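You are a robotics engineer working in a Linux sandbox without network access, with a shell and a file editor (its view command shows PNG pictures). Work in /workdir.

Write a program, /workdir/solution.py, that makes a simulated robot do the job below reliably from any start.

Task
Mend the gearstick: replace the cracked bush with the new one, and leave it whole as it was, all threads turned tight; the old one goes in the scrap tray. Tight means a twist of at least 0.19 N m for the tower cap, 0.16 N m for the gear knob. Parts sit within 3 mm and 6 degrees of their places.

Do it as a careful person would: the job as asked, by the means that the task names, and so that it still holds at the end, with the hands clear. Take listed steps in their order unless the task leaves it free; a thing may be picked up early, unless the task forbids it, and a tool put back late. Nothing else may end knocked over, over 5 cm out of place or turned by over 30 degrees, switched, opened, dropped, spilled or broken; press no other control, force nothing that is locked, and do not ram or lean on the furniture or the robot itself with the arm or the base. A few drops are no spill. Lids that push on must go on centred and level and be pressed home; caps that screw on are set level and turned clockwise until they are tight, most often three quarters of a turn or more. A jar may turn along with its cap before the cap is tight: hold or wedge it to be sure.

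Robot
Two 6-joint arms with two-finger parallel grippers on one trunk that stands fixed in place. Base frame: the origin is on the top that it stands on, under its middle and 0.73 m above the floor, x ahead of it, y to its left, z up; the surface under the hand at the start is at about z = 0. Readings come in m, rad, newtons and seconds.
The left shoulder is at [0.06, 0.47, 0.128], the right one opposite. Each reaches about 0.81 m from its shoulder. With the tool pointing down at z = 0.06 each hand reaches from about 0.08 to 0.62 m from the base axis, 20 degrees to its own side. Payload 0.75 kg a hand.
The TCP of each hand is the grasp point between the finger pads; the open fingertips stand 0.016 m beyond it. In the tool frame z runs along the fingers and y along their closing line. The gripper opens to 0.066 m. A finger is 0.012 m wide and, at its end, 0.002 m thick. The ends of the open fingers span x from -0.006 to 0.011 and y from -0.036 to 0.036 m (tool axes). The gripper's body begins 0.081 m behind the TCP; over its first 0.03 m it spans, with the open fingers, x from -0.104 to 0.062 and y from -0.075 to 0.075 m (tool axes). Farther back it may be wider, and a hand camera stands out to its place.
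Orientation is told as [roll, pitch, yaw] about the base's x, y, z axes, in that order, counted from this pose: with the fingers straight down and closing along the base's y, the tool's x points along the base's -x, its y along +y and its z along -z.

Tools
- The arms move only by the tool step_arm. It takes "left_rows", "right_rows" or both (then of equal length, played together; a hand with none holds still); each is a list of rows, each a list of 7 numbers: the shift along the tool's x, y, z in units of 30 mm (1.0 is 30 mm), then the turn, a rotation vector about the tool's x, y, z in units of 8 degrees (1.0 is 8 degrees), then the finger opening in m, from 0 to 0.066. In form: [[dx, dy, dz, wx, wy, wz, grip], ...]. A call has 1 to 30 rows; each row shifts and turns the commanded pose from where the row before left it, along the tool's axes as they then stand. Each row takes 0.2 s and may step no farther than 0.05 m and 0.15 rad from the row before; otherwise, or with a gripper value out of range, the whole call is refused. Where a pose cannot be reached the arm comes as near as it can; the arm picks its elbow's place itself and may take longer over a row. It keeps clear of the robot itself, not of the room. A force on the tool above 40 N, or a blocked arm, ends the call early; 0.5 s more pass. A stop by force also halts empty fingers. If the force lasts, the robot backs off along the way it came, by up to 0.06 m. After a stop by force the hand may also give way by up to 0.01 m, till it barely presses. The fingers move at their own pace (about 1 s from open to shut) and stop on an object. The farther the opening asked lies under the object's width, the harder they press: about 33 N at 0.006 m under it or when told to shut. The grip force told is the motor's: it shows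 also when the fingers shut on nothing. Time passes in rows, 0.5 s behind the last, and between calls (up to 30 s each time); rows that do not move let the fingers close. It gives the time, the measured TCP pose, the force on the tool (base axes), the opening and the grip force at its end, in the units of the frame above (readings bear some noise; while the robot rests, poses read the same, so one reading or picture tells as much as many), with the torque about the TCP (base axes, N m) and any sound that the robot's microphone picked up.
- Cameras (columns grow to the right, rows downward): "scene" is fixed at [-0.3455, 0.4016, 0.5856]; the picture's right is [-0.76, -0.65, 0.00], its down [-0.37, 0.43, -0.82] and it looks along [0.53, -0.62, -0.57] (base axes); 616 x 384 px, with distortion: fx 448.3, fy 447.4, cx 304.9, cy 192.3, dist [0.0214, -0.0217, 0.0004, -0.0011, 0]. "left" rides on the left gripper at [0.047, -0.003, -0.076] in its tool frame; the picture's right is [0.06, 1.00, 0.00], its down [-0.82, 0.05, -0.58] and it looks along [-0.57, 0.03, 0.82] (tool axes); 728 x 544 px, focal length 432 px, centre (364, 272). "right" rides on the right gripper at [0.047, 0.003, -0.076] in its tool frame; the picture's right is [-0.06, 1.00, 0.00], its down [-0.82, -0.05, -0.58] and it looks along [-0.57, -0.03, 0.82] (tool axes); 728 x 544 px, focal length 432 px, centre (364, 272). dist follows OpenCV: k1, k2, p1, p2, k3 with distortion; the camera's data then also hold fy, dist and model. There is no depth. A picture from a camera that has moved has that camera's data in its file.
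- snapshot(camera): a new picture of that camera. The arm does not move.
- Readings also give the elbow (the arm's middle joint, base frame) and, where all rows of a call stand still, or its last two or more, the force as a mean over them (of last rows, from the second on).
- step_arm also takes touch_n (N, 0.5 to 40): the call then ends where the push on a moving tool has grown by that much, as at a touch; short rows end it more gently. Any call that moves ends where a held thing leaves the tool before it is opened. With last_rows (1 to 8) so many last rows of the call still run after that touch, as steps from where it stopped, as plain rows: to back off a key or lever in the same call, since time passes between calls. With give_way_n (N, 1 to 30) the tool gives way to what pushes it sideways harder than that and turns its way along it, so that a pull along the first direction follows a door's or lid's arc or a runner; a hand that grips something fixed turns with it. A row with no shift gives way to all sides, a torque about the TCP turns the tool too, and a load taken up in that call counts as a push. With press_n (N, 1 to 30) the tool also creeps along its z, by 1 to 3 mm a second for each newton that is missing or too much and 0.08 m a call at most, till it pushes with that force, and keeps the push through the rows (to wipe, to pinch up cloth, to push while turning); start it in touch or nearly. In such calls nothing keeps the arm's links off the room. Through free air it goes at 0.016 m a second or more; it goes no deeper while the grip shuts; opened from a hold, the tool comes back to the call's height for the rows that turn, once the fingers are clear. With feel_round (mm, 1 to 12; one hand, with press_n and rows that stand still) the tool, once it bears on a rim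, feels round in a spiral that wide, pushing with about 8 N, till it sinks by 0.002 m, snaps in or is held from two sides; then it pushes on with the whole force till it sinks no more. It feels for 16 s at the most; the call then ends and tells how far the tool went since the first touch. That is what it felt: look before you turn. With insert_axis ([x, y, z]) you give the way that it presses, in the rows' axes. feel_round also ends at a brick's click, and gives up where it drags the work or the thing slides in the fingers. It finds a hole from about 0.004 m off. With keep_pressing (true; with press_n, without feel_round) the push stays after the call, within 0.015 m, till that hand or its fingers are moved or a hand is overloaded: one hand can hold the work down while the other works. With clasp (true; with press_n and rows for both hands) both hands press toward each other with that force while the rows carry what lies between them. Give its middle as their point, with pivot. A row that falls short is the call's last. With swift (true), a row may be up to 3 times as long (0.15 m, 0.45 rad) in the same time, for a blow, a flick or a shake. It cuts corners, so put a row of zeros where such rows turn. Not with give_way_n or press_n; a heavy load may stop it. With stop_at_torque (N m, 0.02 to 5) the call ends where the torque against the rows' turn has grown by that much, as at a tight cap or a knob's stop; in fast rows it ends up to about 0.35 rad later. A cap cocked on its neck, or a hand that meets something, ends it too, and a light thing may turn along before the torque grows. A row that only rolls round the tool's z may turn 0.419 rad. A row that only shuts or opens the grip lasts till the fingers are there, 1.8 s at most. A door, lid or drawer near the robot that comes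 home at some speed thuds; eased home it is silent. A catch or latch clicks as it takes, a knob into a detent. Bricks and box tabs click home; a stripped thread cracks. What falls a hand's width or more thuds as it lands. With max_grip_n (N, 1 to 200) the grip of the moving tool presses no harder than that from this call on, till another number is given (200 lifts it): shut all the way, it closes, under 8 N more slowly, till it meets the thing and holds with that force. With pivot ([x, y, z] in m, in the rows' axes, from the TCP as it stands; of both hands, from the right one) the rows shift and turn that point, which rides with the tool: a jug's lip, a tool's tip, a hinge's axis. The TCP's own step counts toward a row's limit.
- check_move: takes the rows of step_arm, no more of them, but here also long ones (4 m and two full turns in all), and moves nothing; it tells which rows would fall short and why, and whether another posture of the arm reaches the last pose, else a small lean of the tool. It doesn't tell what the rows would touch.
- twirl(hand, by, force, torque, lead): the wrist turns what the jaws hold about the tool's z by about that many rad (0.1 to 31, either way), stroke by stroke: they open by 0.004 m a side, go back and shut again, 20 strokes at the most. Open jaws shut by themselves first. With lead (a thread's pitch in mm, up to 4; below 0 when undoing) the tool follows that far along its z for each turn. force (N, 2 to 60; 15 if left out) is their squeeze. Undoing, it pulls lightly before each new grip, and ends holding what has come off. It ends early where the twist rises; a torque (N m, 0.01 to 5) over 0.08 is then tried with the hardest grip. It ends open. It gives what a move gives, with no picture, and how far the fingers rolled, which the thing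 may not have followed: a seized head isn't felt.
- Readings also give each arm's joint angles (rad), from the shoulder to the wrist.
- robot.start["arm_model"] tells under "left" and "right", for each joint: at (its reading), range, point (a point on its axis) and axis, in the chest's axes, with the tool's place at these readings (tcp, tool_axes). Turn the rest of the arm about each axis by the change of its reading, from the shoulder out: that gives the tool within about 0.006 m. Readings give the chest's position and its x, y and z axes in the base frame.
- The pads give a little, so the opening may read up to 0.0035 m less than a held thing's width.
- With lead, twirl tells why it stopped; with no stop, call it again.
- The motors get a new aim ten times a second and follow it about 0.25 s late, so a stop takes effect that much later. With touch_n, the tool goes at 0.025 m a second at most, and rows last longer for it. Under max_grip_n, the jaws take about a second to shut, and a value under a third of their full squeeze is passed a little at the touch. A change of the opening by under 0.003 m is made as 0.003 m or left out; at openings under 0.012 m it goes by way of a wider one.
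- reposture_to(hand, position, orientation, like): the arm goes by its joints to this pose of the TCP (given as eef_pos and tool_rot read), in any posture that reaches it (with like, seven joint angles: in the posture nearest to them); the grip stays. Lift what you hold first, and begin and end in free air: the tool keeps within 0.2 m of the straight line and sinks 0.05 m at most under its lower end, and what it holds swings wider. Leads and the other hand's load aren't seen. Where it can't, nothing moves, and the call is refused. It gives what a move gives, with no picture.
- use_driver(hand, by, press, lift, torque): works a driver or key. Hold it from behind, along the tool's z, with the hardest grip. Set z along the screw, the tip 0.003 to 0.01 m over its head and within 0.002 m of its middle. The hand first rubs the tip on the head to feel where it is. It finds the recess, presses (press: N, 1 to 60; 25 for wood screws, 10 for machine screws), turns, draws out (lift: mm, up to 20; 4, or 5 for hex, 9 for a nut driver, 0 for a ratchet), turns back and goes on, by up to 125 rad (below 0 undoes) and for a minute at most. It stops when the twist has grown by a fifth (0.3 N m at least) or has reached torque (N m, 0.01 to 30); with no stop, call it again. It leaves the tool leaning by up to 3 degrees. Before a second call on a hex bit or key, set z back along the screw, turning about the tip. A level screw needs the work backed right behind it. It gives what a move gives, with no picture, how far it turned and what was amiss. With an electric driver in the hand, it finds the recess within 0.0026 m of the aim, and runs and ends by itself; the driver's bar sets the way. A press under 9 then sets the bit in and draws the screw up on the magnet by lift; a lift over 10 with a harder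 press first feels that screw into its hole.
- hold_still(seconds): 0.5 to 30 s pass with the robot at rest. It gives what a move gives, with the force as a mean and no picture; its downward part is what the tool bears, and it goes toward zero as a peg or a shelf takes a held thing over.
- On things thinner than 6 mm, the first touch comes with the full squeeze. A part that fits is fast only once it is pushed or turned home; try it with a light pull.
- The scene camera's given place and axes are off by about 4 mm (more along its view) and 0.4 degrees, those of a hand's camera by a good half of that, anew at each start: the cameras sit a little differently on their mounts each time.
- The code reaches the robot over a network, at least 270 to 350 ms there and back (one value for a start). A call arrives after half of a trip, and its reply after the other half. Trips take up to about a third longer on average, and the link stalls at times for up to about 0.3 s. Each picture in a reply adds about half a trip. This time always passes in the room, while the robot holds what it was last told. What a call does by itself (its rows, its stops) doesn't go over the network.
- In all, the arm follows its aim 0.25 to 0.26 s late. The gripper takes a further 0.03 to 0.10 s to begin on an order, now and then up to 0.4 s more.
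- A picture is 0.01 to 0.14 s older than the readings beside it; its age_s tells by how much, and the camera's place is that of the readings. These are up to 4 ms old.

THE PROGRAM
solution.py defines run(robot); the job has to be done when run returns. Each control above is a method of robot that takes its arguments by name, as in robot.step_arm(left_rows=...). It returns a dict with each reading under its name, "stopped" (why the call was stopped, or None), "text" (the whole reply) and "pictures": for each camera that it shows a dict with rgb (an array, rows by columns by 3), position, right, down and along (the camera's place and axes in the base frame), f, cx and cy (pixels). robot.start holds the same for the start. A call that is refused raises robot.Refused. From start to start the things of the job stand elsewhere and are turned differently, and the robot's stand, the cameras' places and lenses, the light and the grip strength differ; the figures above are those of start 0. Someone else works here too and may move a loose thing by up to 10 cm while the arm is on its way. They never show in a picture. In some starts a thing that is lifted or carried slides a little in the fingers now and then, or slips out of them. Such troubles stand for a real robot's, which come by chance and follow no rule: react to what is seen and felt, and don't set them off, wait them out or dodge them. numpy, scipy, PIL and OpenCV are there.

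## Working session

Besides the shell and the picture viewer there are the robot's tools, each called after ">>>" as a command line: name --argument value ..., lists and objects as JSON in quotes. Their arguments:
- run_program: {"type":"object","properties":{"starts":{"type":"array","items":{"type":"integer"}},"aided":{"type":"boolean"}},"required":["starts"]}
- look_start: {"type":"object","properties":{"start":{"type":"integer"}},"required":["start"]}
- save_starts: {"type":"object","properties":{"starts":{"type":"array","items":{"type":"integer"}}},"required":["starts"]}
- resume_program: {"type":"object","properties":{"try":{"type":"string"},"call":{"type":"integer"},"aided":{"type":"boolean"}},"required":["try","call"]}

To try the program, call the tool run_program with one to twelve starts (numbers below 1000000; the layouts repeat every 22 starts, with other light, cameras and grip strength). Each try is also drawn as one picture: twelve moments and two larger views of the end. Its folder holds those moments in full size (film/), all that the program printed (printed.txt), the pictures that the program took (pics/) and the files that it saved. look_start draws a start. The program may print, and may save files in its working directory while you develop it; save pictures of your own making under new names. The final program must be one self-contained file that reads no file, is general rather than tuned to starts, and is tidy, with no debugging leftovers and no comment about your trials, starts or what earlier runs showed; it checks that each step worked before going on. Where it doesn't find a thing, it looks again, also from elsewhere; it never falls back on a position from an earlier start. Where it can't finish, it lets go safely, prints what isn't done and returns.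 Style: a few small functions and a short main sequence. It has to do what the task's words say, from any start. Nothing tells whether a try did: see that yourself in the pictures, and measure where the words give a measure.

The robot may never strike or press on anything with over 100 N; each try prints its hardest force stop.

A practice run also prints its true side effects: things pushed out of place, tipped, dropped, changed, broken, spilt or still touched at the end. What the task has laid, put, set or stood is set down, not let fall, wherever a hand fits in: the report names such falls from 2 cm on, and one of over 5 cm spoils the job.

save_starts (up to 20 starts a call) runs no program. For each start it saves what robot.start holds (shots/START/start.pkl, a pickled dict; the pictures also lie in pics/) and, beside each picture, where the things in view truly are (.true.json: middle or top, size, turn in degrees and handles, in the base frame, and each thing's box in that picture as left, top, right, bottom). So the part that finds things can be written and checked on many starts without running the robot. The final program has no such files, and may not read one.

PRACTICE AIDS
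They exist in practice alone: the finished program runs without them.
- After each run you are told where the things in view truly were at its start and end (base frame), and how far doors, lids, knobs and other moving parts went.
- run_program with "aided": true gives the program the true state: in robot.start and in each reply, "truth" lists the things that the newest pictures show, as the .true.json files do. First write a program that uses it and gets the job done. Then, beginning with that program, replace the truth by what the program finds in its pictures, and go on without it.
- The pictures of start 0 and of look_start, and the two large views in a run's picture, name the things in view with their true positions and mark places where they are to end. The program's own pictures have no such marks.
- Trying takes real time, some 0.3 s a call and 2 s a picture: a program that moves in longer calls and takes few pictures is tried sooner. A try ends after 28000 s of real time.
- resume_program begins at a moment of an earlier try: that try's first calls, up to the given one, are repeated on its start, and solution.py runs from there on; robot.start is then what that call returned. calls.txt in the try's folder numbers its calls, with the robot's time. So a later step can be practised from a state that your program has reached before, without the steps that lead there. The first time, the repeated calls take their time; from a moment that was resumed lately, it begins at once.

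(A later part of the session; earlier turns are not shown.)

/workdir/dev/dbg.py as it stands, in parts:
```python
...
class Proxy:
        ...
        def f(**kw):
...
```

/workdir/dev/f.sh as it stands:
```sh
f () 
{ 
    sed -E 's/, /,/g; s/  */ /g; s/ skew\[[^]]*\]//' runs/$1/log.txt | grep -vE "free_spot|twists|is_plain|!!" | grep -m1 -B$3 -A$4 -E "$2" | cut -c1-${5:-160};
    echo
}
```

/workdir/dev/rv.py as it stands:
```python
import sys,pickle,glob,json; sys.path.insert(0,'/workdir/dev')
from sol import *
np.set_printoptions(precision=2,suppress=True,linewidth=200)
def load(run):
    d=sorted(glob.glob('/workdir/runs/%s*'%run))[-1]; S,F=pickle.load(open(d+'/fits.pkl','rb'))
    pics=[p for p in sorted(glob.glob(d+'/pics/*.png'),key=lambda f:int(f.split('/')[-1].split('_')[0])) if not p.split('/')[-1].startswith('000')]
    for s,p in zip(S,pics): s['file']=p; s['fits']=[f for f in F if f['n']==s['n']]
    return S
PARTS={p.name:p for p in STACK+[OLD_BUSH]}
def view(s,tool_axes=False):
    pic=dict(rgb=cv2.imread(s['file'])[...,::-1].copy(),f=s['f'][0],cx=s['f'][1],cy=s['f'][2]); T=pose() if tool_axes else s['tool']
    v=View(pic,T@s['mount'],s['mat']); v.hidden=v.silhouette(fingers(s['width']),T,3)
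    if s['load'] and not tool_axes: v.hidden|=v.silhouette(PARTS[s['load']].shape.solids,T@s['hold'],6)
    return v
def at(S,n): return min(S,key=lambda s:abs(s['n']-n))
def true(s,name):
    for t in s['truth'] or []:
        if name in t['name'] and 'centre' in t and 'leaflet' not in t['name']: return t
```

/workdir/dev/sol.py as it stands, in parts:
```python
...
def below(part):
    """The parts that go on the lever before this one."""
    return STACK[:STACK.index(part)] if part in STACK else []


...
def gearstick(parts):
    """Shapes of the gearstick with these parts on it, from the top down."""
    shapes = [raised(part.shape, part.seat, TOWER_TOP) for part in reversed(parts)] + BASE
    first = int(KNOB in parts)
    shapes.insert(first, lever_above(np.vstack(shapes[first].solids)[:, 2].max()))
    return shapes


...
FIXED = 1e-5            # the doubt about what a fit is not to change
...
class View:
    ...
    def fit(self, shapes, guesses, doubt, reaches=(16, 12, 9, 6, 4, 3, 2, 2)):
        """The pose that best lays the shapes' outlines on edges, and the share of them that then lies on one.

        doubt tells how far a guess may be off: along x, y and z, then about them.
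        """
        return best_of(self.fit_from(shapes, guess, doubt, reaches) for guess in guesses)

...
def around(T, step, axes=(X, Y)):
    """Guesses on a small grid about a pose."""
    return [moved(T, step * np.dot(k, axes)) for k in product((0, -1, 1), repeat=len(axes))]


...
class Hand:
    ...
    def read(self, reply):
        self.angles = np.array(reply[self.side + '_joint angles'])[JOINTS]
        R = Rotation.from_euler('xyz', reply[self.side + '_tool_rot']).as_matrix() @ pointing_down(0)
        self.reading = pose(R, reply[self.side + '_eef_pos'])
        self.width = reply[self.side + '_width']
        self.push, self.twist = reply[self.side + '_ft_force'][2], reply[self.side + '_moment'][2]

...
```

>>> run_program --starts '[341,342,343,344,345,346,347,348,349,350,351,356]'

```text
start 341: the program ran to its end; ended at 1416 s after 996 calls; force stops 0; side effects: none; picture: runs/061_start341/film.png
truly, at the start (base frame, m): gearstick middle [0.18, 0.035, 0.031], turned -90.0 degrees; new bush middle [0.045, 0.147, 0.01], turned 35.0 degrees; lever gaiter middle [0.18, 0.035, 0.113], turned -90.0 degrees; tower cap middle [0.18, 0.035, 0.077], turned -90.0 degrees; gear knob middle [0.18, 0.035, 0.169], turned -90.0 degrees; scrap tray top [0.055, -0.24, 0.004], turned 110.0 degrees; gearstick leaflet middle [0.55, 0.048, 0.133], turned -106.0 degrees; yellow test lead middle [0.353, -0.43, 0.003]; spare parts board middle [0.195, 0.254, 0.005], turned -89.0 degrees; yellow plug middle [0.509, -0.41, 0.007], turned 90.0 degrees; yellow plug middle [0.509, -0.45, 0.007], turned 90.0 degrees; blue test lead middle [0.353, -0.49, 0.003]; blue plug middle [0.509, -0.47, 0.007], turned 90.0 degrees; blue plug middle [0.509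, -0.51, 0.007], turned 90.0 degrees; scrap tray middle [0.055, -0.24, 0.018], turned -70.0 degrees
truly, at the end (base frame, m): gearstick middle [0.178, 0.04, 0.031], turned -91.0 degrees; gear lever rod middle [0.178, 0.04, 0.093], turned -93.0 degrees; lever gaiter middle [0.178, 0.04, 0.113], turned -165.0 degrees; tower cap middle [0.178, 0.04, 0.077], turned 22.0 degrees; gear knob middle [0.178, 0.04, 0.169], turned 67.0 degrees; cracked bush middle [0.054, -0.221, 0.014], turned -77.0 degrees; scrap tray top [0.055, -0.24, 0.004], turned 110.0 degrees; yellow test lead middle [0.353, -0.43, 0.003]; spare parts board middle [0.195, 0.254, 0.005], turned -89.0 degrees; blue test lead middle [0.353, -0.49, 0.003]; red test lead middle [0.353, 0.5, 0.003]; yellow plug middle [0.509, -0.41, 0.007], turned 90.0 degrees; green test lead middle [0.353, 0.56, 0.003]; yellow plug middle [0.509, -0.45, 0.007], turned 90.0 degrees; scrap tray middle [0.055, -0.24, 0.018], turned -70.0 degrees; blue plug middle [0.509, -0.47, 0.007], turned 90.0 degrees
Trouble (put on the gear knob): stopped in row 3 (left hand): the held thing left the tool; the commanded pose is now the measured one
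The gearstick is mended.

start 342: the program ran to its end; ended at 1373 s after 970 calls; force stops 0; side effects: none; picture: runs/061_start342/film.png
truly, at the start (base frame, m): gearstick middle [0.13, -0.015, 0.031], turned -90.0 degrees; new bush middle [0.054, 0.243, 0.019], turned 148.0 degrees; lever gaiter middle [0.13, -0.015, 0.113], turned -90.0 degrees; tower cap middle [0.13, -0.015, 0.077], turned -90.0 degrees; gear knob middle [0.13, -0.015, 0.169], turned -90.0 degrees; scrap tray top [0.153, -0.304, 0.004], turned 129.0 degrees; yellow plug middle [0.459, -0.46, 0.007], turned 90.0 degrees; yellow plug middle [0.459, -0.5, 0.007], turned 90.0 degrees; blue plug middle [0.459, -0.52, 0.007], turned 90.0 degrees; yellow test lead middle [0.303, -0.48, 0.003]; blue plug middle [0.459, -0.56, 0.007], turned 90.0 degrees; blue test lead middle [0.303, -0.54, 0.003]; gearstick leaflet middle [0.496, -0.123, 0.133], turned -88.0 degrees; spare parts board middle [0.137, 0.239, 0.005], turned -89.0 degrees; scrap tray middle [0.153, -0.304, 0.018], turned -51.0 degrees
truly, at the end (base frame, m): gearstick middle [0.135, -0.011, 0.031], turned -86.0 degrees; gear lever rod middle [0.135, -0.011, 0.093], turned -88.0 degrees; lever gaiter middle [0.135, -0.011, 0.113], turned -86.0 degrees; tower cap middle [0.135, -0.011, 0.077], turned 131.0 degrees; gear knob middle [0.135, -0.011, 0.169], turned 28.0 degrees; cracked bush middle [0.141, -0.282, 0.014], turned -105.0 degrees; scrap tray top [0.153, -0.304, 0.004], turned 129.0 degrees; red test lead middle [0.303, 0.45, 0.003]; scrap tray middle [0.153, -0.304, 0.018], turned -51.0 degrees; yellow test lead middle [0.303, -0.48, 0.003]; spare parts board middle [0.137, 0.239,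 0.005], turned -89.0 degrees; green test lead middle [0.303, 0.51, 0.003]; red plug middle [0.459, 0.43, 0.007], turned 90.0 degrees; yellow plug middle [0.459, -0.46, 0.007], turned 90.0 degrees; red plug middle [0.459, 0.47, 0.007], turned 90.0 degrees; gearstick leaflet middle [0.496, -0.123, 0.133], turned -88.0 degrees
The gearstick is mended.

start 343: the program ran to its end; ended at 1421 s after 1005 calls; force stops 0; side effects: none; picture: runs/061_start343/film.png
truly, at the start (base frame, m): gearstick middle [0.13, -0.015, 0.031], turned -90.0 degrees; gear lever rod middle [0.13, -0.015, 0.093], turned -90.0 degrees; new bush middle [0.086, 0.247, 0.019], turned 1.0 degrees; lever gaiter middle [0.13, -0.015, 0.113], turned -90.0 degrees; tower cap middle [0.13, -0.015, 0.077], turned -90.0 degrees; gear knob middle [0.13, -0.015, 0.169], turned -90.0 degrees; scrap tray top [0.167, -0.27, 0.004], turned 121.0 degrees; gearstick leaflet middle [0.485, -0.015, 0.133], turned -108.0 degrees; scrap tray middle [0.167, -0.27, 0.018], turned -59.0 degrees; spare parts board middle [0.066, 0.226, 0.005], turned -122.0 degrees; yellow test lead middle [0.303, -0.48, 0.003]; blue test lead middle [0.303, -0.54, 0.003]
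truly, at the end (base frame, m): gearstick middle [0.132, -0.009, 0.031], turned -88.0 degrees; gear lever rod middle [0.132, -0.009, 0.093], turned -90.0 degrees; lever gaiter middle [0.132, -0.008, 0.113], turned -93.0 degrees; tower cap middle [0.132, -0.009, 0.077], turned 33.0 degrees; gear knob middle [0.132, -0.009, 0.169], turned -82.0 degrees; cracked bush middle [0.158, -0.252, 0.014], turned -113.0 degrees; scrap tray top [0.167, -0.27, 0.004], turned 121.0 degrees; scrap tray middle [0.167, -0.27, 0.018], turned -59.0 degrees; red test lead middle [0.303, 0.45, 0.003]; yellow test lead middle [0.303, -0.48, 0.003]; green test lead middle [0.303, 0.51, 0.003]; red plug middle [0.459, 0.43, 0.007], turned 90.0 degrees; yellow plug middle [0.459, -0.46, 0.007], turned 90.0 degrees; red plug middle [0.459, 0.47, 0.007], turned 90.0 degrees; blue test lead middle [0.303, -0.54, 0.003]; green plug middle [0.459, 0.49, 0.007], turned 90.0 degrees
Trouble (take off the tower cap): stopped in row 2 (left hand): the held thing left the tool; the commanded pose is now the measured one
The gearstick is mended.

start 344: the program ran to its end; ended at 1402 s after 945 calls; force stops 0; side effects: none; picture: runs/061_start344/film.png
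truly, at the start (base frame, m): gearstick middle [0.18, 0.035, 0.031], turned -90.0 degrees; new bush middle [0.115, 0.246, 0.019], turned 53.0 degrees; lever gaiter middle [0.18, 0.035, 0.113], turned -90.0 degrees; tower cap middle [0.18, 0.035, 0.077], turned -90.0 degrees; gear knob middle [0.18, 0.035, 0.169], turned -90.0 degrees; gearstick leaflet middle [0.538, 0.133, 0.133], turned -91.0 degrees; scrap tray middle [0.167, -0.182, 0.018], turned -127.0 degrees; spare parts board middle [0.086, 0.25, 0.005], turned -74.0 degrees; yellow test lead middle [0.353, -0.43, 0.003]; yellow plug middle [0.509, -0.41, 0.007], turned 90.0 degrees; blue test lead middle [0.353, -0.49, 0.003]; yellow plug middle [0.509, -0.45, 0.007], turned 90.0 degrees; red test lead middle [0.353, 0.5, 0.003]; blue plug middle [0.509, -0.47, 0.007], turned 90.0 degrees
truly, at the end (base frame, m): gearstick middle [0.179, 0.038, 0.031], turned -90.0 degrees; gear lever rod middle [0.179, 0.038, 0.093], turned -92.0 degrees; lever gaiter middle [0.18, 0.039, 0.113], turned -89.0 degrees; tower cap middle [0.179, 0.038, 0.077], turned 155.0 degrees; gear knob middle [0.179, 0.038, 0.169], turned 29.0 degrees; cracked bush middle [0.177, -0.177, 0.014], turned -92.0 degrees; scrap tray top [0.167, -0.182, 0.004], turned 53.0 degrees; yellow test lead middle [0.353, -0.43, 0.003]; blue test lead middle [0.353, -0.49, 0.003]; red test lead middle [0.353, 0.5, 0.003]; scrap tray middle [0.167, -0.182, 0.018], turned -127.0 degrees; spare parts board middle [0.086, 0.25, 0.005], turned -74.0 degrees; yellow plug middle [0.509, -0.41, 0.007], turned 90.0 degrees; green test lead middle [0.353, 0.56, 0.003]; yellow plug middle [0.509, -0.45, 0.007], turned 90.0 degrees; gearstick leaflet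 middle [0.538, 0.133, 0.133], turned -91.0 degrees
The gearstick is mended.

start 345: the program ran to its end; ended at 1352 s after 976 calls; force stops 0; side effects: none; picture: runs/061_start345/film.png
truly, at the start (base frame, m): gearstick middle [0.18, 0.035, 0.031], turned -90.0 degrees; new bush middle [0.108, 0.23, 0.019], turned -143.0 degrees; lever gaiter middle [0.18, 0.035, 0.113], turned -90.0 degrees; tower cap middle [0.18, 0.035, 0.077], turned -90.0 degrees; gear knob middle [0.18, 0.035, 0.169], turned -90.0 degrees; scrap tray top [0.129, -0.215, 0.004], turned 97.0 degrees; scrap tray middle [0.129, -0.215, 0.018], turned -83.0 degrees; gearstick leaflet middle [0.541, 0.11, 0.133], turned -78.0 degrees; spare parts board middle [0.117, 0.251, 0.005], turned -90.0 degrees; yellow test lead middle [0.353, -0.43, 0.003]; yellow plug middle [0.509, -0.41, 0.007], turned 90.0 degrees; blue test lead middle [0.353, -0.49, 0.003]; red test lead middle [0.353, 0.5, 0.003]
truly, at the end (base frame, m): gearstick middle [0.18, 0.04, 0.031], turned -90.0 degrees; gear lever rod middle [0.18, 0.04, 0.093], turned -91.0 degrees; lever gaiter middle [0.179, 0.04, 0.113], turned -100.0 degrees; tower cap middle [0.18, 0.04, 0.077], turned 128.0 degrees; gear knob middle [0.18, 0.04, 0.169], turned 27.0 degrees; cracked bush middle [0.121, -0.2, 0.014], turned -91.0 degrees; scrap tray top [0.129, -0.215, 0.004], turned 97.0 degrees; yellow test lead middle [0.353, -0.43, 0.003]; blue test lead middle [0.353, -0.49, 0.003]; red test lead middle [0.353, 0.5, 0.003]; scrap tray middle [0.129, -0.215, 0.018], turned -83.0 degrees; spare parts board middle [0.117, 0.251, 0.005], turned -90.0 degrees; yellow plug middle [0.509, -0.41, 0.007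], turned 90.0 degrees; yellow plug middle [0.509, -0.45, 0.007], turned 90.0 degrees; green test lead middle [0.353, 0.56, 0.003]; blue plug middle [0.509, -0.47, 0.007], turned 90.0 degrees
Trouble (put on the tower cap): the tower cap has slid in the fingers
Trouble (put on the tower cap): stopped in row 5 (left hand): the held thing left the tool; the commanded pose is now the measured one
Trouble (put on the gaiter): the gaiter is not as it was seen
The gearstick is mended.

start 346: the program ran to its end; ended at 1405 s after 956 calls; force stops 0; side effects: none; picture: runs/061_start346/film.png
truly, at the start (base frame, m): gearstick middle [0.13, -0.015, 0.031], turned -90.0 degrees; gear lever rod middle [0.13, -0.015, 0.093], turned -90.0 degrees; new bush middle [0.142, 0.161, 0.019], turned -159.0 degrees; lever gaiter middle [0.13, -0.015, 0.113], turned -90.0 degrees; tower cap middle [0.13, -0.015, 0.077], turned -90.0 degrees; gear knob middle [0.13, -0.015, 0.169], turned -90.0 degrees; scrap tray top [0.162, -0.195, 0.004], turned 101.0 degrees; gearstick leaflet middle [0.504, 0.042, 0.133], turned -107.0 degrees; scrap tray middle [0.162, -0.195, 0.018], turned -79.0 degrees; yellow test lead middle [0.303, -0.48, 0.003]; yellow plug middle [0.459, -0.46, 0.007], turned 90.0 degrees; yellow plug middle [0.459, -0.5, 0.007], turned 90.0 degrees; blue test lead middle [0.303, -0.54, 0.003]; blue plug middle [0.459, -0.52, 0.007], turned 90.0 degrees; spare parts board middle [0.07, 0.226, 0.005], turned -64.0 degrees; blue plug middle [0.459, -0.56, 0.007], turned 90.0 degrees
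truly, at the end (base frame, m): gearstick middle [0.131, -0.013, 0.031], turned -89.0 degrees; gear lever rod middle [0.131, -0.013, 0.093], turned -91.0 degrees; lever gaiter middle [0.131, -0.013, 0.113], turned -109.0 degrees; tower cap middle [0.131, -0.013, 0.077], turned 129.0 degrees; gear knob middle [0.131, -0.013, 0.169], turned 26.0 degrees; cracked bush middle [0.155, -0.178, 0.014], turned -95.0 degrees; scrap tray top [0.162, -0.195, 0.004], turned 101.0 degrees; red test lead middle [0.303, 0.45, 0.003]; yellow test lead middle [0.303, -0.48, 0.003]; green test lead middle [0.303, 0.51, 0.003]; scrap tray middle [0.162, -0.195, 0.018], turned -79.0 degrees; red plug middle [0.459, 0.43, 0.007], turned 90.0 degrees; yellow plug middle [0.459, -0.46, 0.007], turned 90.0 degrees; red plug middle [0.459, 0.47, 0.007], turned 90.0 degrees; blue test lead middle [0.303, -0.54, 0.003]; green plug middle [0.459, 0.49, 0.007], turned 90.0 degrees
Trouble (put on the gaiter): stopped in row 7 (left hand): the held thing left the tool; the commanded pose is now the measured one
The gearstick is mended.

start 347: the program ran to its end; ended at 1468 s after 997 calls; force stops 0; side effects: none; picture: runs/061_start347/film.png
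truly, at the start (base frame, m): gearstick middle [0.18, 0.035, 0.031], turned -90.0 degrees; gear lever rod middle [0.18, 0.035, 0.093], turned -90.0 degrees; new bush middle [0.136, 0.225, 0.019], turned -45.0 degrees; lever gaiter middle [0.18, 0.035, 0.113], turned -90.0 degrees; tower cap middle [0.18, 0.035, 0.077], turned -90.0 degrees; gear knob middle [0.18, 0.035, 0.169], turned -90.0 degrees; scrap tray top [0.187, -0.178, 0.004], turned 62.0 degrees; scrap tray middle [0.187, -0.178, 0.018], turned -118.0 degrees; gearstick leaflet middle [0.544, 0.071, 0.133], turned -111.0 degrees; spare parts board middle [0.212, 0.264, 0.005], turned -114.0 degrees; yellow test lead middle [0.353, -0.43, 0.003]; yellow plug middle [0.509, -0.41, 0.007], turned 90.0 degrees; blue test lead middle [0.353, -0.49, 0.003]; yellow plug middle [0.509, -0.45, 0.007], turned 90.0 degrees; blue plug middle [0.509, -0.47, 0.007], turned 90.0 degrees; red test lead middle [0.353, 0.5, 0.003]
truly, at the end (base frame, m): gearstick middle [0.18, 0.036, 0.031], turned -90.0 degrees; gear lever rod middle [0.18, 0.036, 0.093], turned -92.0 degrees; lever gaiter middle [0.18, 0.035, 0.113], turned -90.0 degrees; tower cap middle [0.18, 0.036, 0.077], turned 128.0 degrees; gear knob middle [0.18, 0.036, 0.169], turned 30.0 degrees; cracked bush middle [0.191, -0.175, 0.014], turned -107.0 degrees; scrap tray top [0.187, -0.178, 0.004], turned 62.0 degrees; spare parts board middle [0.212, 0.264, 0.005], turned -114.0 degrees; yellow test lead middle [0.353, -0.43, 0.003]; blue test lead middle [0.353, -0.49, 0.003]; scrap tray middle [0.187, -0.178, 0.018], turned -118.0 degrees; red test lead middle [0.353, 0.5, 0.003]; yellow plug middle [0.509, -0.41, 0.007], turned 90.0 degrees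; green test lead middle [0.353, 0.56, 0.003]; yellow plug middle [0.509, -0.45, 0.007], turned 90.0 degrees; blue plug middle [0.509, -0.47, 0.007], turned 90.0 degrees
Trouble (put on the gear knob): the gear knob does not catch its thread
The gearstick is mended.

start 348: the program ran to its end; ended at 1303 s after 915 calls; force stops 0; side effects: none; picture: runs/061_start348/film.png
truly, at the start (base frame, m): gearstick middle [0.18, 0.035, 0.031], turned -90.0 degrees; gear lever rod middle [0.18, 0.035, 0.093], turned -90.0 degrees; new bush middle [0.164, 0.25, 0.019], turned -163.0 degrees; lever gaiter middle [0.18, 0.035, 0.113], turned -90.0 degrees; tower cap middle [0.18, 0.035, 0.077], turned -90.0 degrees; gear knob middle [0.18, 0.035, 0.169], turned -90.0 degrees; scrap tray top [0.081, -0.245, 0.004], turned 90.0 degrees; gearstick leaflet middle [0.53, 0.084, 0.133], turned -72.0 degrees; spare parts board middle [0.216, 0.276, 0.005], turned -60.0 degrees; scrap tray middle [0.081, -0.245, 0.018], turned -90.0 degrees; yellow test lead middle [0.353, -0.43, 0.003]; blue test lead middle [0.353, -0.49, 0.003]
truly, at the end (base frame, m): gearstick middle [0.179, 0.036, 0.031], turned -90.0 degrees; gear lever rod middle [0.179, 0.036, 0.093], turned -92.0 degrees; lever gaiter middle [0.179, 0.036, 0.113], turned -88.0 degrees; tower cap middle [0.179, 0.036, 0.077], turned 134.0 degrees; gear knob middle [0.179, 0.036, 0.169], turned 27.0 degrees; cracked bush middle [0.081, -0.224, 0.014], turned -77.0 degrees; scrap tray top [0.081, -0.245, 0.004], turned 90.0 degrees; spare parts board middle [0.216, 0.276, 0.005], turned -60.0 degrees; yellow test lead middle [0.353, -0.43, 0.003]; blue test lead middle [0.353,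 -0.49, 0.003]; scrap tray middle [0.081, -0.245, 0.018], turned -90.0 degrees; yellow plug middle [0.509, -0.41, 0.007], turned 90.0 degrees; yellow plug middle [0.509, -0.45, 0.007], turned 90.0 degrees; blue plug middle [0.509, -0.47, 0.007], turned 90.0 degrees; blue plug middle [0.509, -0.51, 0.007], turned 90.0 degrees; gearstick leaflet middle [0.53, 0.084, 0.133], turned -72.0 degrees
The gearstick is mended.

start 349: the program ran to its end; ended at 1375 s after 972 calls; force stops 0; side effects: none; picture: runs/061_start349/film.png
truly, at the start (base frame, m): gearstick middle [0.13, -0.015, 0.031], turned -90.0 degrees; gear lever rod middle [0.13, -0.015, 0.093], turned -90.0 degrees; new bush middle [0.019, 0.123, 0.016], turned 79.0 degrees; lever gaiter middle [0.13, -0.015, 0.113], turned -90.0 degrees; tower cap middle [0.13, -0.015, 0.077], turned -90.0 degrees; gear knob middle [0.13, -0.015, 0.169], turned -90.0 degrees; scrap tray top [0.026, -0.211, 0.004], turned 88.0 degrees; gearstick leaflet middle [0.503, 0.071, 0.133], turned -87.0 degrees; yellow test lead middle [0.303, -0.48, 0.003]; yellow plug middle [0.459, -0.46, 0.007], turned 90.0 degrees; blue test lead middle [0.303, -0.54, 0.003]; spare parts board middle [0.094, 0.236, 0.005], turned -81.0 degrees; scrap tray middle [0.026, -0.211, 0.018], turned -92.0 degrees
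truly, at the end (base frame, m): gearstick middle [0.13, -0.01, 0.031], turned -89.0 degrees; gear lever rod middle [0.13, -0.01, 0.093], turned -91.0 degrees; lever gaiter middle [0.13, -0.01, 0.113], turned -73.0 degrees; tower cap middle [0.13, -0.01, 0.077], turned 134.0 degrees; gear knob middle [0.13, -0.01, 0.169], turned 24.0 degrees; cracked bush middle [0.027, -0.182, 0.014], turned -79.0 degrees; scrap tray top [0.026, -0.211, 0.004], turned 88.0 degrees; red test lead middle [0.303, 0.45, 0.003]; yellow test lead middle [0.303, -0.48, 0.003]; green test lead middle [0.303, 0.51, 0.003]; red plug middle [0.459, 0.43, 0.007], turned 90.0 degrees; yellow plug middle [0.459, -0.46, 0.007], turned 90.0 degrees; red plug middle [0.459, 0.47, 0.007], turned 90.0 degrees; blue test lead middle [0.303, -0.54, 0.003]; green plug middle [0.459, 0.49, 0.007], turned 90.0 degrees; spare parts board middle [0.094, 0.237, 0.005], turned -81.0 degrees
The gearstick is mended.

start 350: the program ran to its end; ended at 1349 s after 933 calls; force stops 0; side effects: none; picture: runs/061_start350/film.png
truly, at the start (base frame, m): gearstick middle [0.13, -0.015, 0.031], turned -90.0 degrees; new bush middle [0.114, 0.227, 0.019], turned 158.0 degrees; lever gaiter middle [0.13, -0.015, 0.113], turned -90.0 degrees; tower cap middle [0.13, -0.015, 0.077], turned -90.0 degrees; gear knob middle [0.13, -0.015, 0.169], turned -90.0 degrees; scrap tray top [0.099, -0.231, 0.004], turned 62.0 degrees; red plug middle [0.459, 0.47, 0.007], turned 90.0 degrees; green plug middle [0.459, 0.49, 0.007], turned 90.0 degrees; red plug middle [0.459, 0.43, 0.007], turned 90.0 degrees; green plug middle [0.459, 0.53, 0.007], turned 90.0 degrees; white plug middle [0.459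, 0.55, 0.007], turned 90.0 degrees; red test lead middle [0.303, 0.45, 0.003]; green test lead middle [0.303, 0.51, 0.003]; yellow plug middle [0.459, -0.46, 0.007], turned 90.0 degrees; white plug middle [0.459, 0.59, 0.007], turned 90.0 degrees; white test lead middle [0.303, 0.57, 0.003]
truly, at the end (base frame, m): gearstick middle [0.13, -0.014, 0.031], turned -90.0 degrees; gear lever rod middle [0.13, -0.014, 0.093], turned -91.0 degrees; lever gaiter middle [0.13, -0.014, 0.113], turned -88.0 degrees; tower cap middle [0.13, -0.014, 0.077], turned 131.0 degrees; gear knob middle [0.13, -0.014, 0.169], turned 29.0 degrees; cracked bush middle [0.11, -0.216, 0.014], turned -94.0 degrees; scrap tray top [0.099, -0.231, 0.004], turned 62.0 degrees; red test lead middle [0.303, 0.45, 0.003]; yellow test lead middle [0.303, -0.48, 0.003]; green test lead middle [0.303, 0.51, 0.003]; red plug middle [0.459, 0.43, 0.007], turned 90.0 degrees; yellow plug middle [0.459, -0.46, 0.007], turned 90.0 degrees; scrap tray middle [0.099, -0.231, 0.018], turned -118.0 degrees; red plug middle [0.459, 0.47, 0.007], turned 90.0 degrees; blue test lead middle [0.303, -0.54, 0.003]; green plug middle [0.459, 0.49, 0.007], turned 90.0 degrees
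The gearstick is mended.

start 351: the program ran to its end; ended at 1287 s after 910 calls; force stops 0; side effects: none; picture: runs/061_start351/film.png
truly, at the start (base frame, m): gearstick middle [0.18, 0.035, 0.031], turned -90.0 degrees; new bush middle [0.177, 0.195, 0.019], turned -112.0 degrees; lever gaiter middle [0.18, 0.035, 0.113], turned -90.0 degrees; tower cap middle [0.18, 0.035, 0.077], turned -90.0 degrees; gear knob middle [0.18, 0.035, 0.169], turned -90.0 degrees; scrap tray top [0.198, -0.151, 0.004], turned 80.0 degrees; gearstick leaflet middle [0.528, -0.04, 0.133], turned -92.0 degrees; scrap tray middle [0.198, -0.151, 0.018], turned -100.0 degrees; spare parts board middle [0.128, 0.261, 0.005], turned -87.0 degrees; yellow test lead middle [0.353, -0.43, 0.003]; yellow plug middle [0.509, -0.41, 0.007], turned 90.0 degrees; yellow plug middle [0.509, -0.45, 0.007], turned 90.0 degrees; blue test lead middle [0.353, -0.49, 0.003]; blue plug middle [0.509, -0.47, 0.007], turned 90.0 degrees
truly, at the end (base frame, m): gearstick middle [0.18, 0.038, 0.031], turned -89.0 degrees; gear lever rod middle [0.179, 0.038, 0.093], turned -90.0 degrees; lever gaiter middle [0.179, 0.038, 0.113], turned -83.0 degrees; tower cap middle [0.18, 0.038, 0.077], turned 136.0 degrees; gear knob middle [0.179, 0.038, 0.169], turned 29.0 degrees; cracked bush middle [0.203, -0.141, 0.014], turned -107.0 degrees; scrap tray top [0.198, -0.151, 0.004], turned 80.0 degrees; yellow test lead middle [0.353, -0.43, 0.003]; spare parts board middle [0.128, 0.261, 0.005], turned -87.0 degrees; blue test lead middle [0.353, -0.49, 0.003]; red test lead middle [0.353, 0.5, 0.003]; scrap tray middle [0.198, -0.151, 0.018], turned -100.0 degrees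; yellow plug middle [0.509, -0.41, 0.007], turned 90.0 degrees; green test lead middle [0.353, 0.56, 0.003]; yellow plug middle [0.509, -0.45, 0.007], turned 90.0 degrees; blue plug middle [0.509, -0.47, 0.007], turned 90.0 degrees
The gearstick is mended.

start 356: the program ran to its end; ended at 1404 s after 972 calls; force stops 0; side effects: none; picture: runs/061_start356/film.png
truly, at the start (base frame, m): gearstick middle [0.18, 0.035, 0.031], turned -90.0 degrees; new bush middle [0.107, 0.165, 0.015], turned -35.0 degrees; lever gaiter middle [0.18, 0.035, 0.113], turned -90.0 degrees; tower cap middle [0.18, 0.035, 0.077], turned -90.0 degrees; gear knob middle [0.18, 0.035, 0.169], turned -90.0 degrees; scrap tray top [0.146, -0.264, 0.004], turned 95.0 degrees; spare parts board middle [0.199, 0.273, 0.005], turned -77.0 degrees; gearstick leaflet middle [0.565, -0.017, 0.133], turned -107.0 degrees; scrap tray middle [0.146, -0.264, 0.018], turned -85.0 degrees; yellow test lead middle [0.353, -0.43, 0.003]; yellow plug middle [0.509, -0.41, 0.007], turned 90.0 degrees; blue test lead middle [0.353, -0.49, 0.003]; yellow plug middle [0.509, -0.45, 0.007], turned 90.0 degrees
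truly, at the end (base frame, m): gearstick middle [0.18, 0.04, 0.031], turned -89.0 degrees; gear lever rod middle [0.18, 0.04, 0.093], turned -90.0 degrees; lever gaiter middle [0.18, 0.04, 0.113], turned -90.0 degrees; tower cap middle [0.18, 0.04, 0.077], turned 24.0 degrees; gear knob middle [0.18, 0.04, 0.169], turned -50.0 degrees; cracked bush middle [0.147, -0.238, 0.014], turned -88.0 degrees; scrap tray top [0.146, -0.264, 0.004], turned 95.0 degrees; spare parts board middle [0.199, 0.273, 0.005], turned -77.0 degrees; yellow test lead middle [0.353, -0.43, 0.003]; scrap tray middle [0.146, -0.264, 0.018], turned -85.0 degrees; blue test lead middle [0.353, -0.49, 0.003]; yellow plug middle [0.509, -0.41, 0.007], turned 90.0 degrees; yellow plug middle [0.509, -0.45, 0.007], turned 90.0 degrees; blue plug middle [0.509, -0.47, 0.007], turned 90.0 degrees; blue plug middle [0.509, -0.51, 0.007], turned 90.0 degrees; gearstick leaflet middle [0.565, -0.017, 0.133], turned -107.0 degrees
Trouble (put on the tower cap): stopped in row 6 (left hand): the held thing left the tool; the commanded pose is now the measured one
The gearstick is mended.
```

```bash
cd /workdir; . dev/f.sh; f 061_start347 "does not catch" 16 34 200; grep -h "reddest" runs/061*/log.txt | sed -E 's/.*\] ([0-9]*) .*/\1/' | tr '\n' ' '
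```

```text
 654 995 find_part gear knob [296.9 70.6 22.3] ax[-1.4 1.5 87.9] 
 655 995 choose wrist-16 lean0 short0
 660 1005 find_part gear knob [296.7 69.9 22.3] ax[-0.6 2.3 87.6] 
 664 1014 grasp l p[296.7 70.6 30.5] w36.4 Fz3 Mz-0.01 q7 -0.19
 666 1016 check_hold [0.6 0.0 8.1] tilt0.6 sc0.88 c0.97 l p[296.7 70.6 66.3] w36.4 Fz-6 Mz0.10 q7 -0.19 
 666 1016 lower_onto_lever gear knob left
 671 1028 check_hold [1.0 -0.0 7.8] tilt0.1 sc0.87 c0.98 l p[182.0 31.4 208.2] w36.4 Fz3 Mz-0.11 q7 2.90 
 672 1028 locate sc0.58 g[180.6 37.3] yaw-0.2 sag-0.1 
 677 1037 touch_down 6 to 173 l p[181.5 37.7 188.0] w36.4 Fz9 Mz0.03 q7 2.90 | 193.7/0 192.0/2 188.0/9
 678 1038 start_thread gear knob left
 683 1047 slide True to 200 l p[181.6 38.2 199.0] w36.4 Fz
 690 1059 touch_down 5 to 173 l p[180.4 38.4 187.2] w36.4 Fz8 Mz-0.16 q7 2.91 | 196.9/3 194.4/3 189.8/-1 189.2/3 188.1/6 187.2/8
 699 1073 slide True to 200 l p[186.8 36.6 201.4] w36.4 Fz-6 Mz0.07 q7 -2.78 | 187.7/10 187.7/-3(3,-2) 189.1/1(2,1) 190.0/-4 194.1/-6 196.9/-4 201.4/-6
 709 1088 touch_down 5 to 173 l p[181.1 37.6 187.2] w36.4 Fz8 Mz-0.05 q7 2.90 | 202.3/-2(-2,1) 199.7/4 194.0/3 191.4/3 188.7/2 187.2/4 187.1/7 187.1/7 187.2/8
 718 1102 slide True to 199 l p[185.3 35.3 200.8] w36.4 Fz-5 Mz-0.08 q7 -2.78 | 187.1/5 187.4/3(1,-2) 187.5/-6(1,-2) 190.0/-4 193.1/-6 195.3/-4 200.8/-5
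 727 1116 touch_down 7 to 173 l p[180.2 38.1 187.2] w36.4 Fz10 Mz-0.17 q7 2.91 | 200.1/3 198.1/2 192.9/-1 192.8/2 188.1/2 187.2/4 187.2/7 187.2/10
 728 1117 MISHAP the gear knob does not catch its thread
 728 1117 let_go left
 733 1124 slide True to 220 l p[181.3 38.9 218.4] w36.4 Fz
 734 1124 check_hold [0.8 -0.0 7.0] tilt-0.5 sc0.89 c0.98 l p[181.3 38.9 218.4] w36.4 Fz-5 Mz0.00 q7 2.90 
 734 1124 set_down left
 735 1124 choose wrist-3 lean-0 short0
 746 1145 touch_down 10 to 6 l p[232.7 203.4 37.5] w36.4 Fz12 Mz0.02 q7 0.06 | 55.7/2 52.6/2 50.8/3 47.1/2 44.3/3 40.5/3 38.5/3 37.5/12
 750 1151 put_on gear knob
 753 1155 locate sc0.80 g[182.5 33.1] yaw-0.4 sag1.1 
 753 1155 height_on_lever gear knob None sc0.24 
 755 1158 find_part gear knob [232.5 205.7 21.6] ax[-2.8 1.9 86.6] 
 755 1158 pick_up gear knob left
 757 1161 choose wrist-3 lean0 short0
 760 1165 find_part gear knob [232.3 205.3 31.4] ax[-1.3 2.3 87.4] 
 761 1165 choose wrist-3 lean0 short0
 763 1169 find_part gear knob [231.9 205.4 31.9] ax[-1.1 1.8 87.9] 
 767 1177 grasp l p[232.2 205.8 41.2] w36.4 Fz6 Mz-0.07 q7 0.06
 769 1179 check_hold [0.6 -0.0 9.3] tilt0.2 sc0.89 c0.98 l p[231.7 206.1 79.6] w36.4 Fz-6 Mz0.08 q7 0.05 
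 769 1179 lower_onto_lever gear knob left
 774 1190 check_hold [0.7 -0.1 9.2] tilt0.1 sc0.86 c0.98 l p[182.4 32.9 210.2] w36.4 Fz3 Mz-0.15 q7 2.90 
 775 1190 locate sc0.57 g[181.1 33.6] yaw0.4 sag1.6 
 782 1201 touch_down 7 to 174 l p[180.1 33.2 188.6] w36.4 Fz11 Mz-0.04 q7 2.90 | 196.9/1 195.0/4 191.9/3 188.6/4 188.6/6 188.6/11
 783 1202 start_thread gear knob left
 789 1212 slide False to 200 l p[183.2 31.3 187.6] w36.4 Fz4 Mz0.10 q7 -2.78 | 187.5/3 187.6/-1 188.9/-4 190.5/-17
 789 1212 tighten gear knob left
 795 1223 grasp l p[181.5 32.8 186.9] w36.4 Fz0 Mz0.03 q7 2.91
 829 1264 grasp l p[182.2 34.5 185.9] w36.4 Fz-1 Mz-0.06 q7 2.92
 863 1305 grasp l p[181.8 32.8 185.5] w36.4 Fz2 Mz-0.02 q7 2.91
 898 1348 grasp l p[181.7 33.7 185.1] w36.4 Fz-0 Mz0.14 q7 2.91
 932 1389 grasp l p[180.6 34.9 183.9] w36.7 Fz1 Mz0.04 q7 2.92
 966 1429 grasp l p[181.7 31.5 181.4] w36.0 Fz-0 Mz-0.12 q7 2.91
 995 1463 locate sc0.76 g[182.4 33.2] yaw-0.5 sag1.4 
 995 1463 height_on_lever gear knob -0.3 sc0.80 c0.97 
 997 1468 end cpu 79

26 38 44 47 14 29 38 43 44 41 46 46 55 55 46 52 52 44 57 56 53 55 55 48 32 40 46 48 32 40 44 44 34 42 42 44 56 56 48 39 43 44 
```

```bash
cd /workdir; dev/V 061_start347 672 775 -c 2 -s 1.0; grep -h -A1 -E "check_hold .* q7 2\.[89]" runs/06[01]*/log.txt | grep -o "locate sc0\.[0-9]*" | sed 's/locate sc//' | sort | tr '\n' ' '
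```

```text
0.57 0.58 0.60 0.64 0.65 0.66 0.66 0.66 0.67 0.67 0.67 0.67 0.67 0.68 0.69 0.70 0.70 0.70 0.71 0.72 0.72 0.72 0.72 0.72 0.73 0.73 0.73 0.73 0.74 0.74 0.74 0.74 0.75 0.75 0.75 0.76 0.76 0.76 0.76 0.77 0.77 
```

View /workdir/pics/m.png

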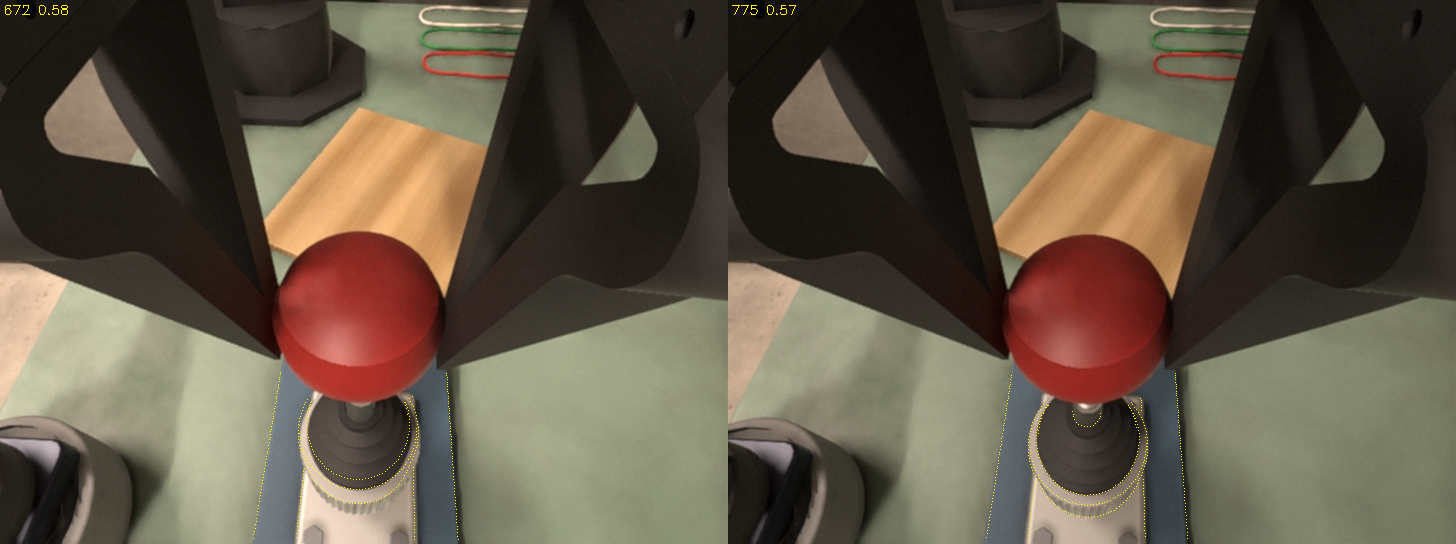

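```bash
cd /workdir/dev; cat > /tmp/t.py <<'EOF'
from rv import *
from multiprocessing import Pool
def job(d):
    out=[]
    S=load(d.split('/')[-1])
    for s in S:
        if not s['load'] or not any('lower_onto' in f['who'] or f['who'].startswith('locate') for f in s['fits']): continue
        if not any(f['who'].startswith('locate') for f in s['fits']): continue
        p=PARTS[s['load']]; v=view(s); D=(0.005,0.005,0.002,FIXED,FIXED,0.05); sh=gearstick(below(p))
        a=v.fit(sh,around(s['gear'],0.002),D); b=v.fit(sh,around(s['gear'],0.004),D); c=v.fit(sh,around(s['gear'],0.006),D)
        out.append((d[-12:],s['n'],p.name,a[1],b[1],c[1],*((a[0]-s['gear'])[:3,3]*1e3),norm((a[0]-b[0])[:3,3])*1e3,norm((a[0]-c[0])[:3,3])*1e3))
    return out
with Pool(4) as P: R=sum(P.map(job,sorted(glob.glob('/workdir/runs/06[01]*')+glob.glob('/workdir/runs/05[13]*'))),[])
print(len(R))
for r in R:
    if max(r[-2:])>1.2: print(r[0],r[1],r[2],'sc %.2f %.2f %.2f  d(%.1f %.1f %.1f) diff %.1f %.1f'%r[3:])
for n in PARTS:
    Q=np.array([r[6:9] for r in R if r[2]==n])
    if len(Q): print(n,Q.mean(0),Q.std(0),abs(Q).max(0))
EOF
PYTHONPATH=.:$PYTHONPATH timeout 550 python3 /tmp/t.py
```

```text
241
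053_start233 556 tower cap sc 0.75 0.76 0.75  d(-0.9 1.2 0.1) diff 1.4 0.0
053_start330 511 tower cap sc 0.64 0.68 0.68  d(-1.4 1.0 0.5) diff 4.7 4.7
053_start331 676 gear knob sc 0.59 0.59 0.59  d(-0.2 0.3 2.5) diff 2.9 2.7
60_start1034 491 tower cap sc 0.66 0.65 0.68  d(-1.1 -0.0 0.7) diff 0.0 9.9
061_start348 475 tower cap sc 0.67 0.66 0.67  d(-0.9 0.6 1.1) diff 0.0 10.0
new bush [-0.14 -0.72  0.81] [0.51 0.33 0.62] [1.58 1.42 2.26]
spring [-0.19 -0.06  1.71] [0.55 0.55 0.82] [1.68 1.17 4.36]
tower cap [-1.17  0.83  0.94] [0.65 0.73 0.72] [2.27 2.35 2.78]
gaiter [-0.36 -0.02  0.93] [0.46 0.49 0.51] [1.42 2.   1.95]
gear knob [-0.78  0.31  1.54] [0.53 0.84 0.75] [1.81 4.9  3.35]
```

```bash
cd /workdir/dev; cat > /tmp/t.py <<'EOF'
from rv import *
from multiprocessing import Pool
def job(d):
    out=[]
    S=load(d.split('/')[-1])
    for s in S:
        if not s['load'] or not any(f['who'].startswith('locate') for f in s['fits']): continue
        p=PARTS[s['load']]; v=view(s); D=(0.005,0.005,0.002,FIXED,FIXED,0.05); sh=gearstick(below(p))
        a=v.fit(sh,around(s['gear'],0.002),D); b=v.fit(sh,around(s['gear'],0.0015),D,(6,4,3,3,2,2))
        out.append((d[-12:],s['n'],p.name,a[1],b[1],*((a[0]-s['gear'])[:3,3]*1e3),*((b[0]-s['gear'])[:3,3]*1e3),norm((a[0]-b[0])[:3,3])*1e3))
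    return out
with Pool(4) as P: R=sum(P.map(job,sorted(glob.glob('/workdir/runs/06[01]*')+glob.glob('/workdir/runs/05[13]*'))),[])
for r in R:
    if r[-1]>1.0: print(r[0],r[1],r[2],'sc %.2f %.2f  a(%.1f %.1f %.1f) b(%.1f %.1f %.1f) diff %.1f'%r[3:])
for n in PARTS:
    Q=np.array([r[8:11] for r in R if r[2]==n])
    if len(Q): print(n,Q.mean(0),Q.std(0),abs(Q).max(0),np.mean([r[4]-r[3] for r in R if r[2]==n]))
EOF
PYTHONPATH=.:$PYTHONPATH timeout 550 python3 /tmp/t.py
```

```text
053_start233 556 tower cap sc 0.75 0.76  a(-0.9 1.2 0.1) b(-0.9 -0.2 0.2) diff 1.4
053_start331 676 gear knob sc 0.59 0.68  a(-0.2 0.3 2.5) b(0.2 -0.6 10.5) diff 8.0
053_start333 501 new bush sc 0.74 0.76  a(0.1 -1.4 1.0) b(-0.1 -0.3 0.9) diff 1.1
053_start339 595 tower cap sc 0.72 0.73  a(0.2 0.8 -0.6) b(0.2 -0.7 -0.6) diff 1.5
60_start1031 530 tower cap sc 0.71 0.71  a(-0.3 2.4 -0.4) b(-0.3 1.2 -0.3) diff 1.2
60_start1100 501 tower cap sc 0.72 0.77  a(-1.5 1.6 0.6) b(-0.0 -0.1 8.9) diff 8.6
061_start347 672 gear knob sc 0.58 0.58  a(-1.1 4.9 2.0) b(-0.4 1.3 0.5) diff 3.9
new bush [-0.15 -0.7   0.81] [0.51 0.33 0.62] [1.58 1.33 2.27] 0.0009779384
spring [-0.19 -0.07  1.73] [0.55 0.54 0.83] [1.68 1.18 4.33] 0.0022370045
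tower cap [-1.13  0.69  1.11] [0.67 0.74 1.34] [2.27 2.28 8.94] 0.00046720917
gaiter [-0.36 -0.02  0.93] [0.46 0.49 0.51] [1.41 1.98 1.97] -0.0003327243
gear knob [-0.75  0.21  1.67] [0.55 0.54 1.48] [ 1.8   1.44 10.46] 0.001142508
```

```bash
cd /workdir; cp dev/sol.py dev/sol_v061.py; awk 'length>120{print FILENAME": "FNR}' dev/sol.py; python3 - <<'EOF'
import ast,re,collections
src=open('dev/sol.py').read(); t=ast.parse(src)
names=[n.name for n in ast.walk(t) if isinstance(n,(ast.FunctionDef,ast.ClassDef))]
for n in t.body:
    if isinstance(n,ast.Assign):
        names+=[x.id for tt in n.targets for x in ast.walk(tt) if isinstance(x,ast.Name)]
    if isinstance(n,(ast.Import,ast.ImportFrom)): names+=[(a.asname or a.name) for a in n.names]
print('used once:',[n for n in names if len(re.findall(r'\b'+n+r'\b',src))<2])
print('longest functions:',sorted([(n.end_lineno-n.lineno+1,n.name) for n in ast.walk(t) if isinstance(n,ast.FunctionDef)])[-5:])
EOF
grep -nE "open\(|pickle|truth|print\(|imwrite|sleep" dev/sol.py; grep -niE "#.*(start [0-9]|trial|earlier|run [0-9])" dev/sol.py; cp dev/sol.py solution.py; python3 -m py_compile solution.py && wc -l solution.py; md5sum solution.py
```

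```text
used once: []
longest functions: [(16, 'grip_on_lever'), (16, 'scrap'), (17, 'choose'), (17, 'find_part'), (18, 'put_on')]
1141:            print(f'Trouble ({job}): {mishap}')
1157:    print('Not done: ' + ', '.join(step[0] for step in steps) if steps else 'The gearstick is mended.')
1157 solution.py
e70e8e7ea3aeac12baa753fa6813de15  solution.py
```

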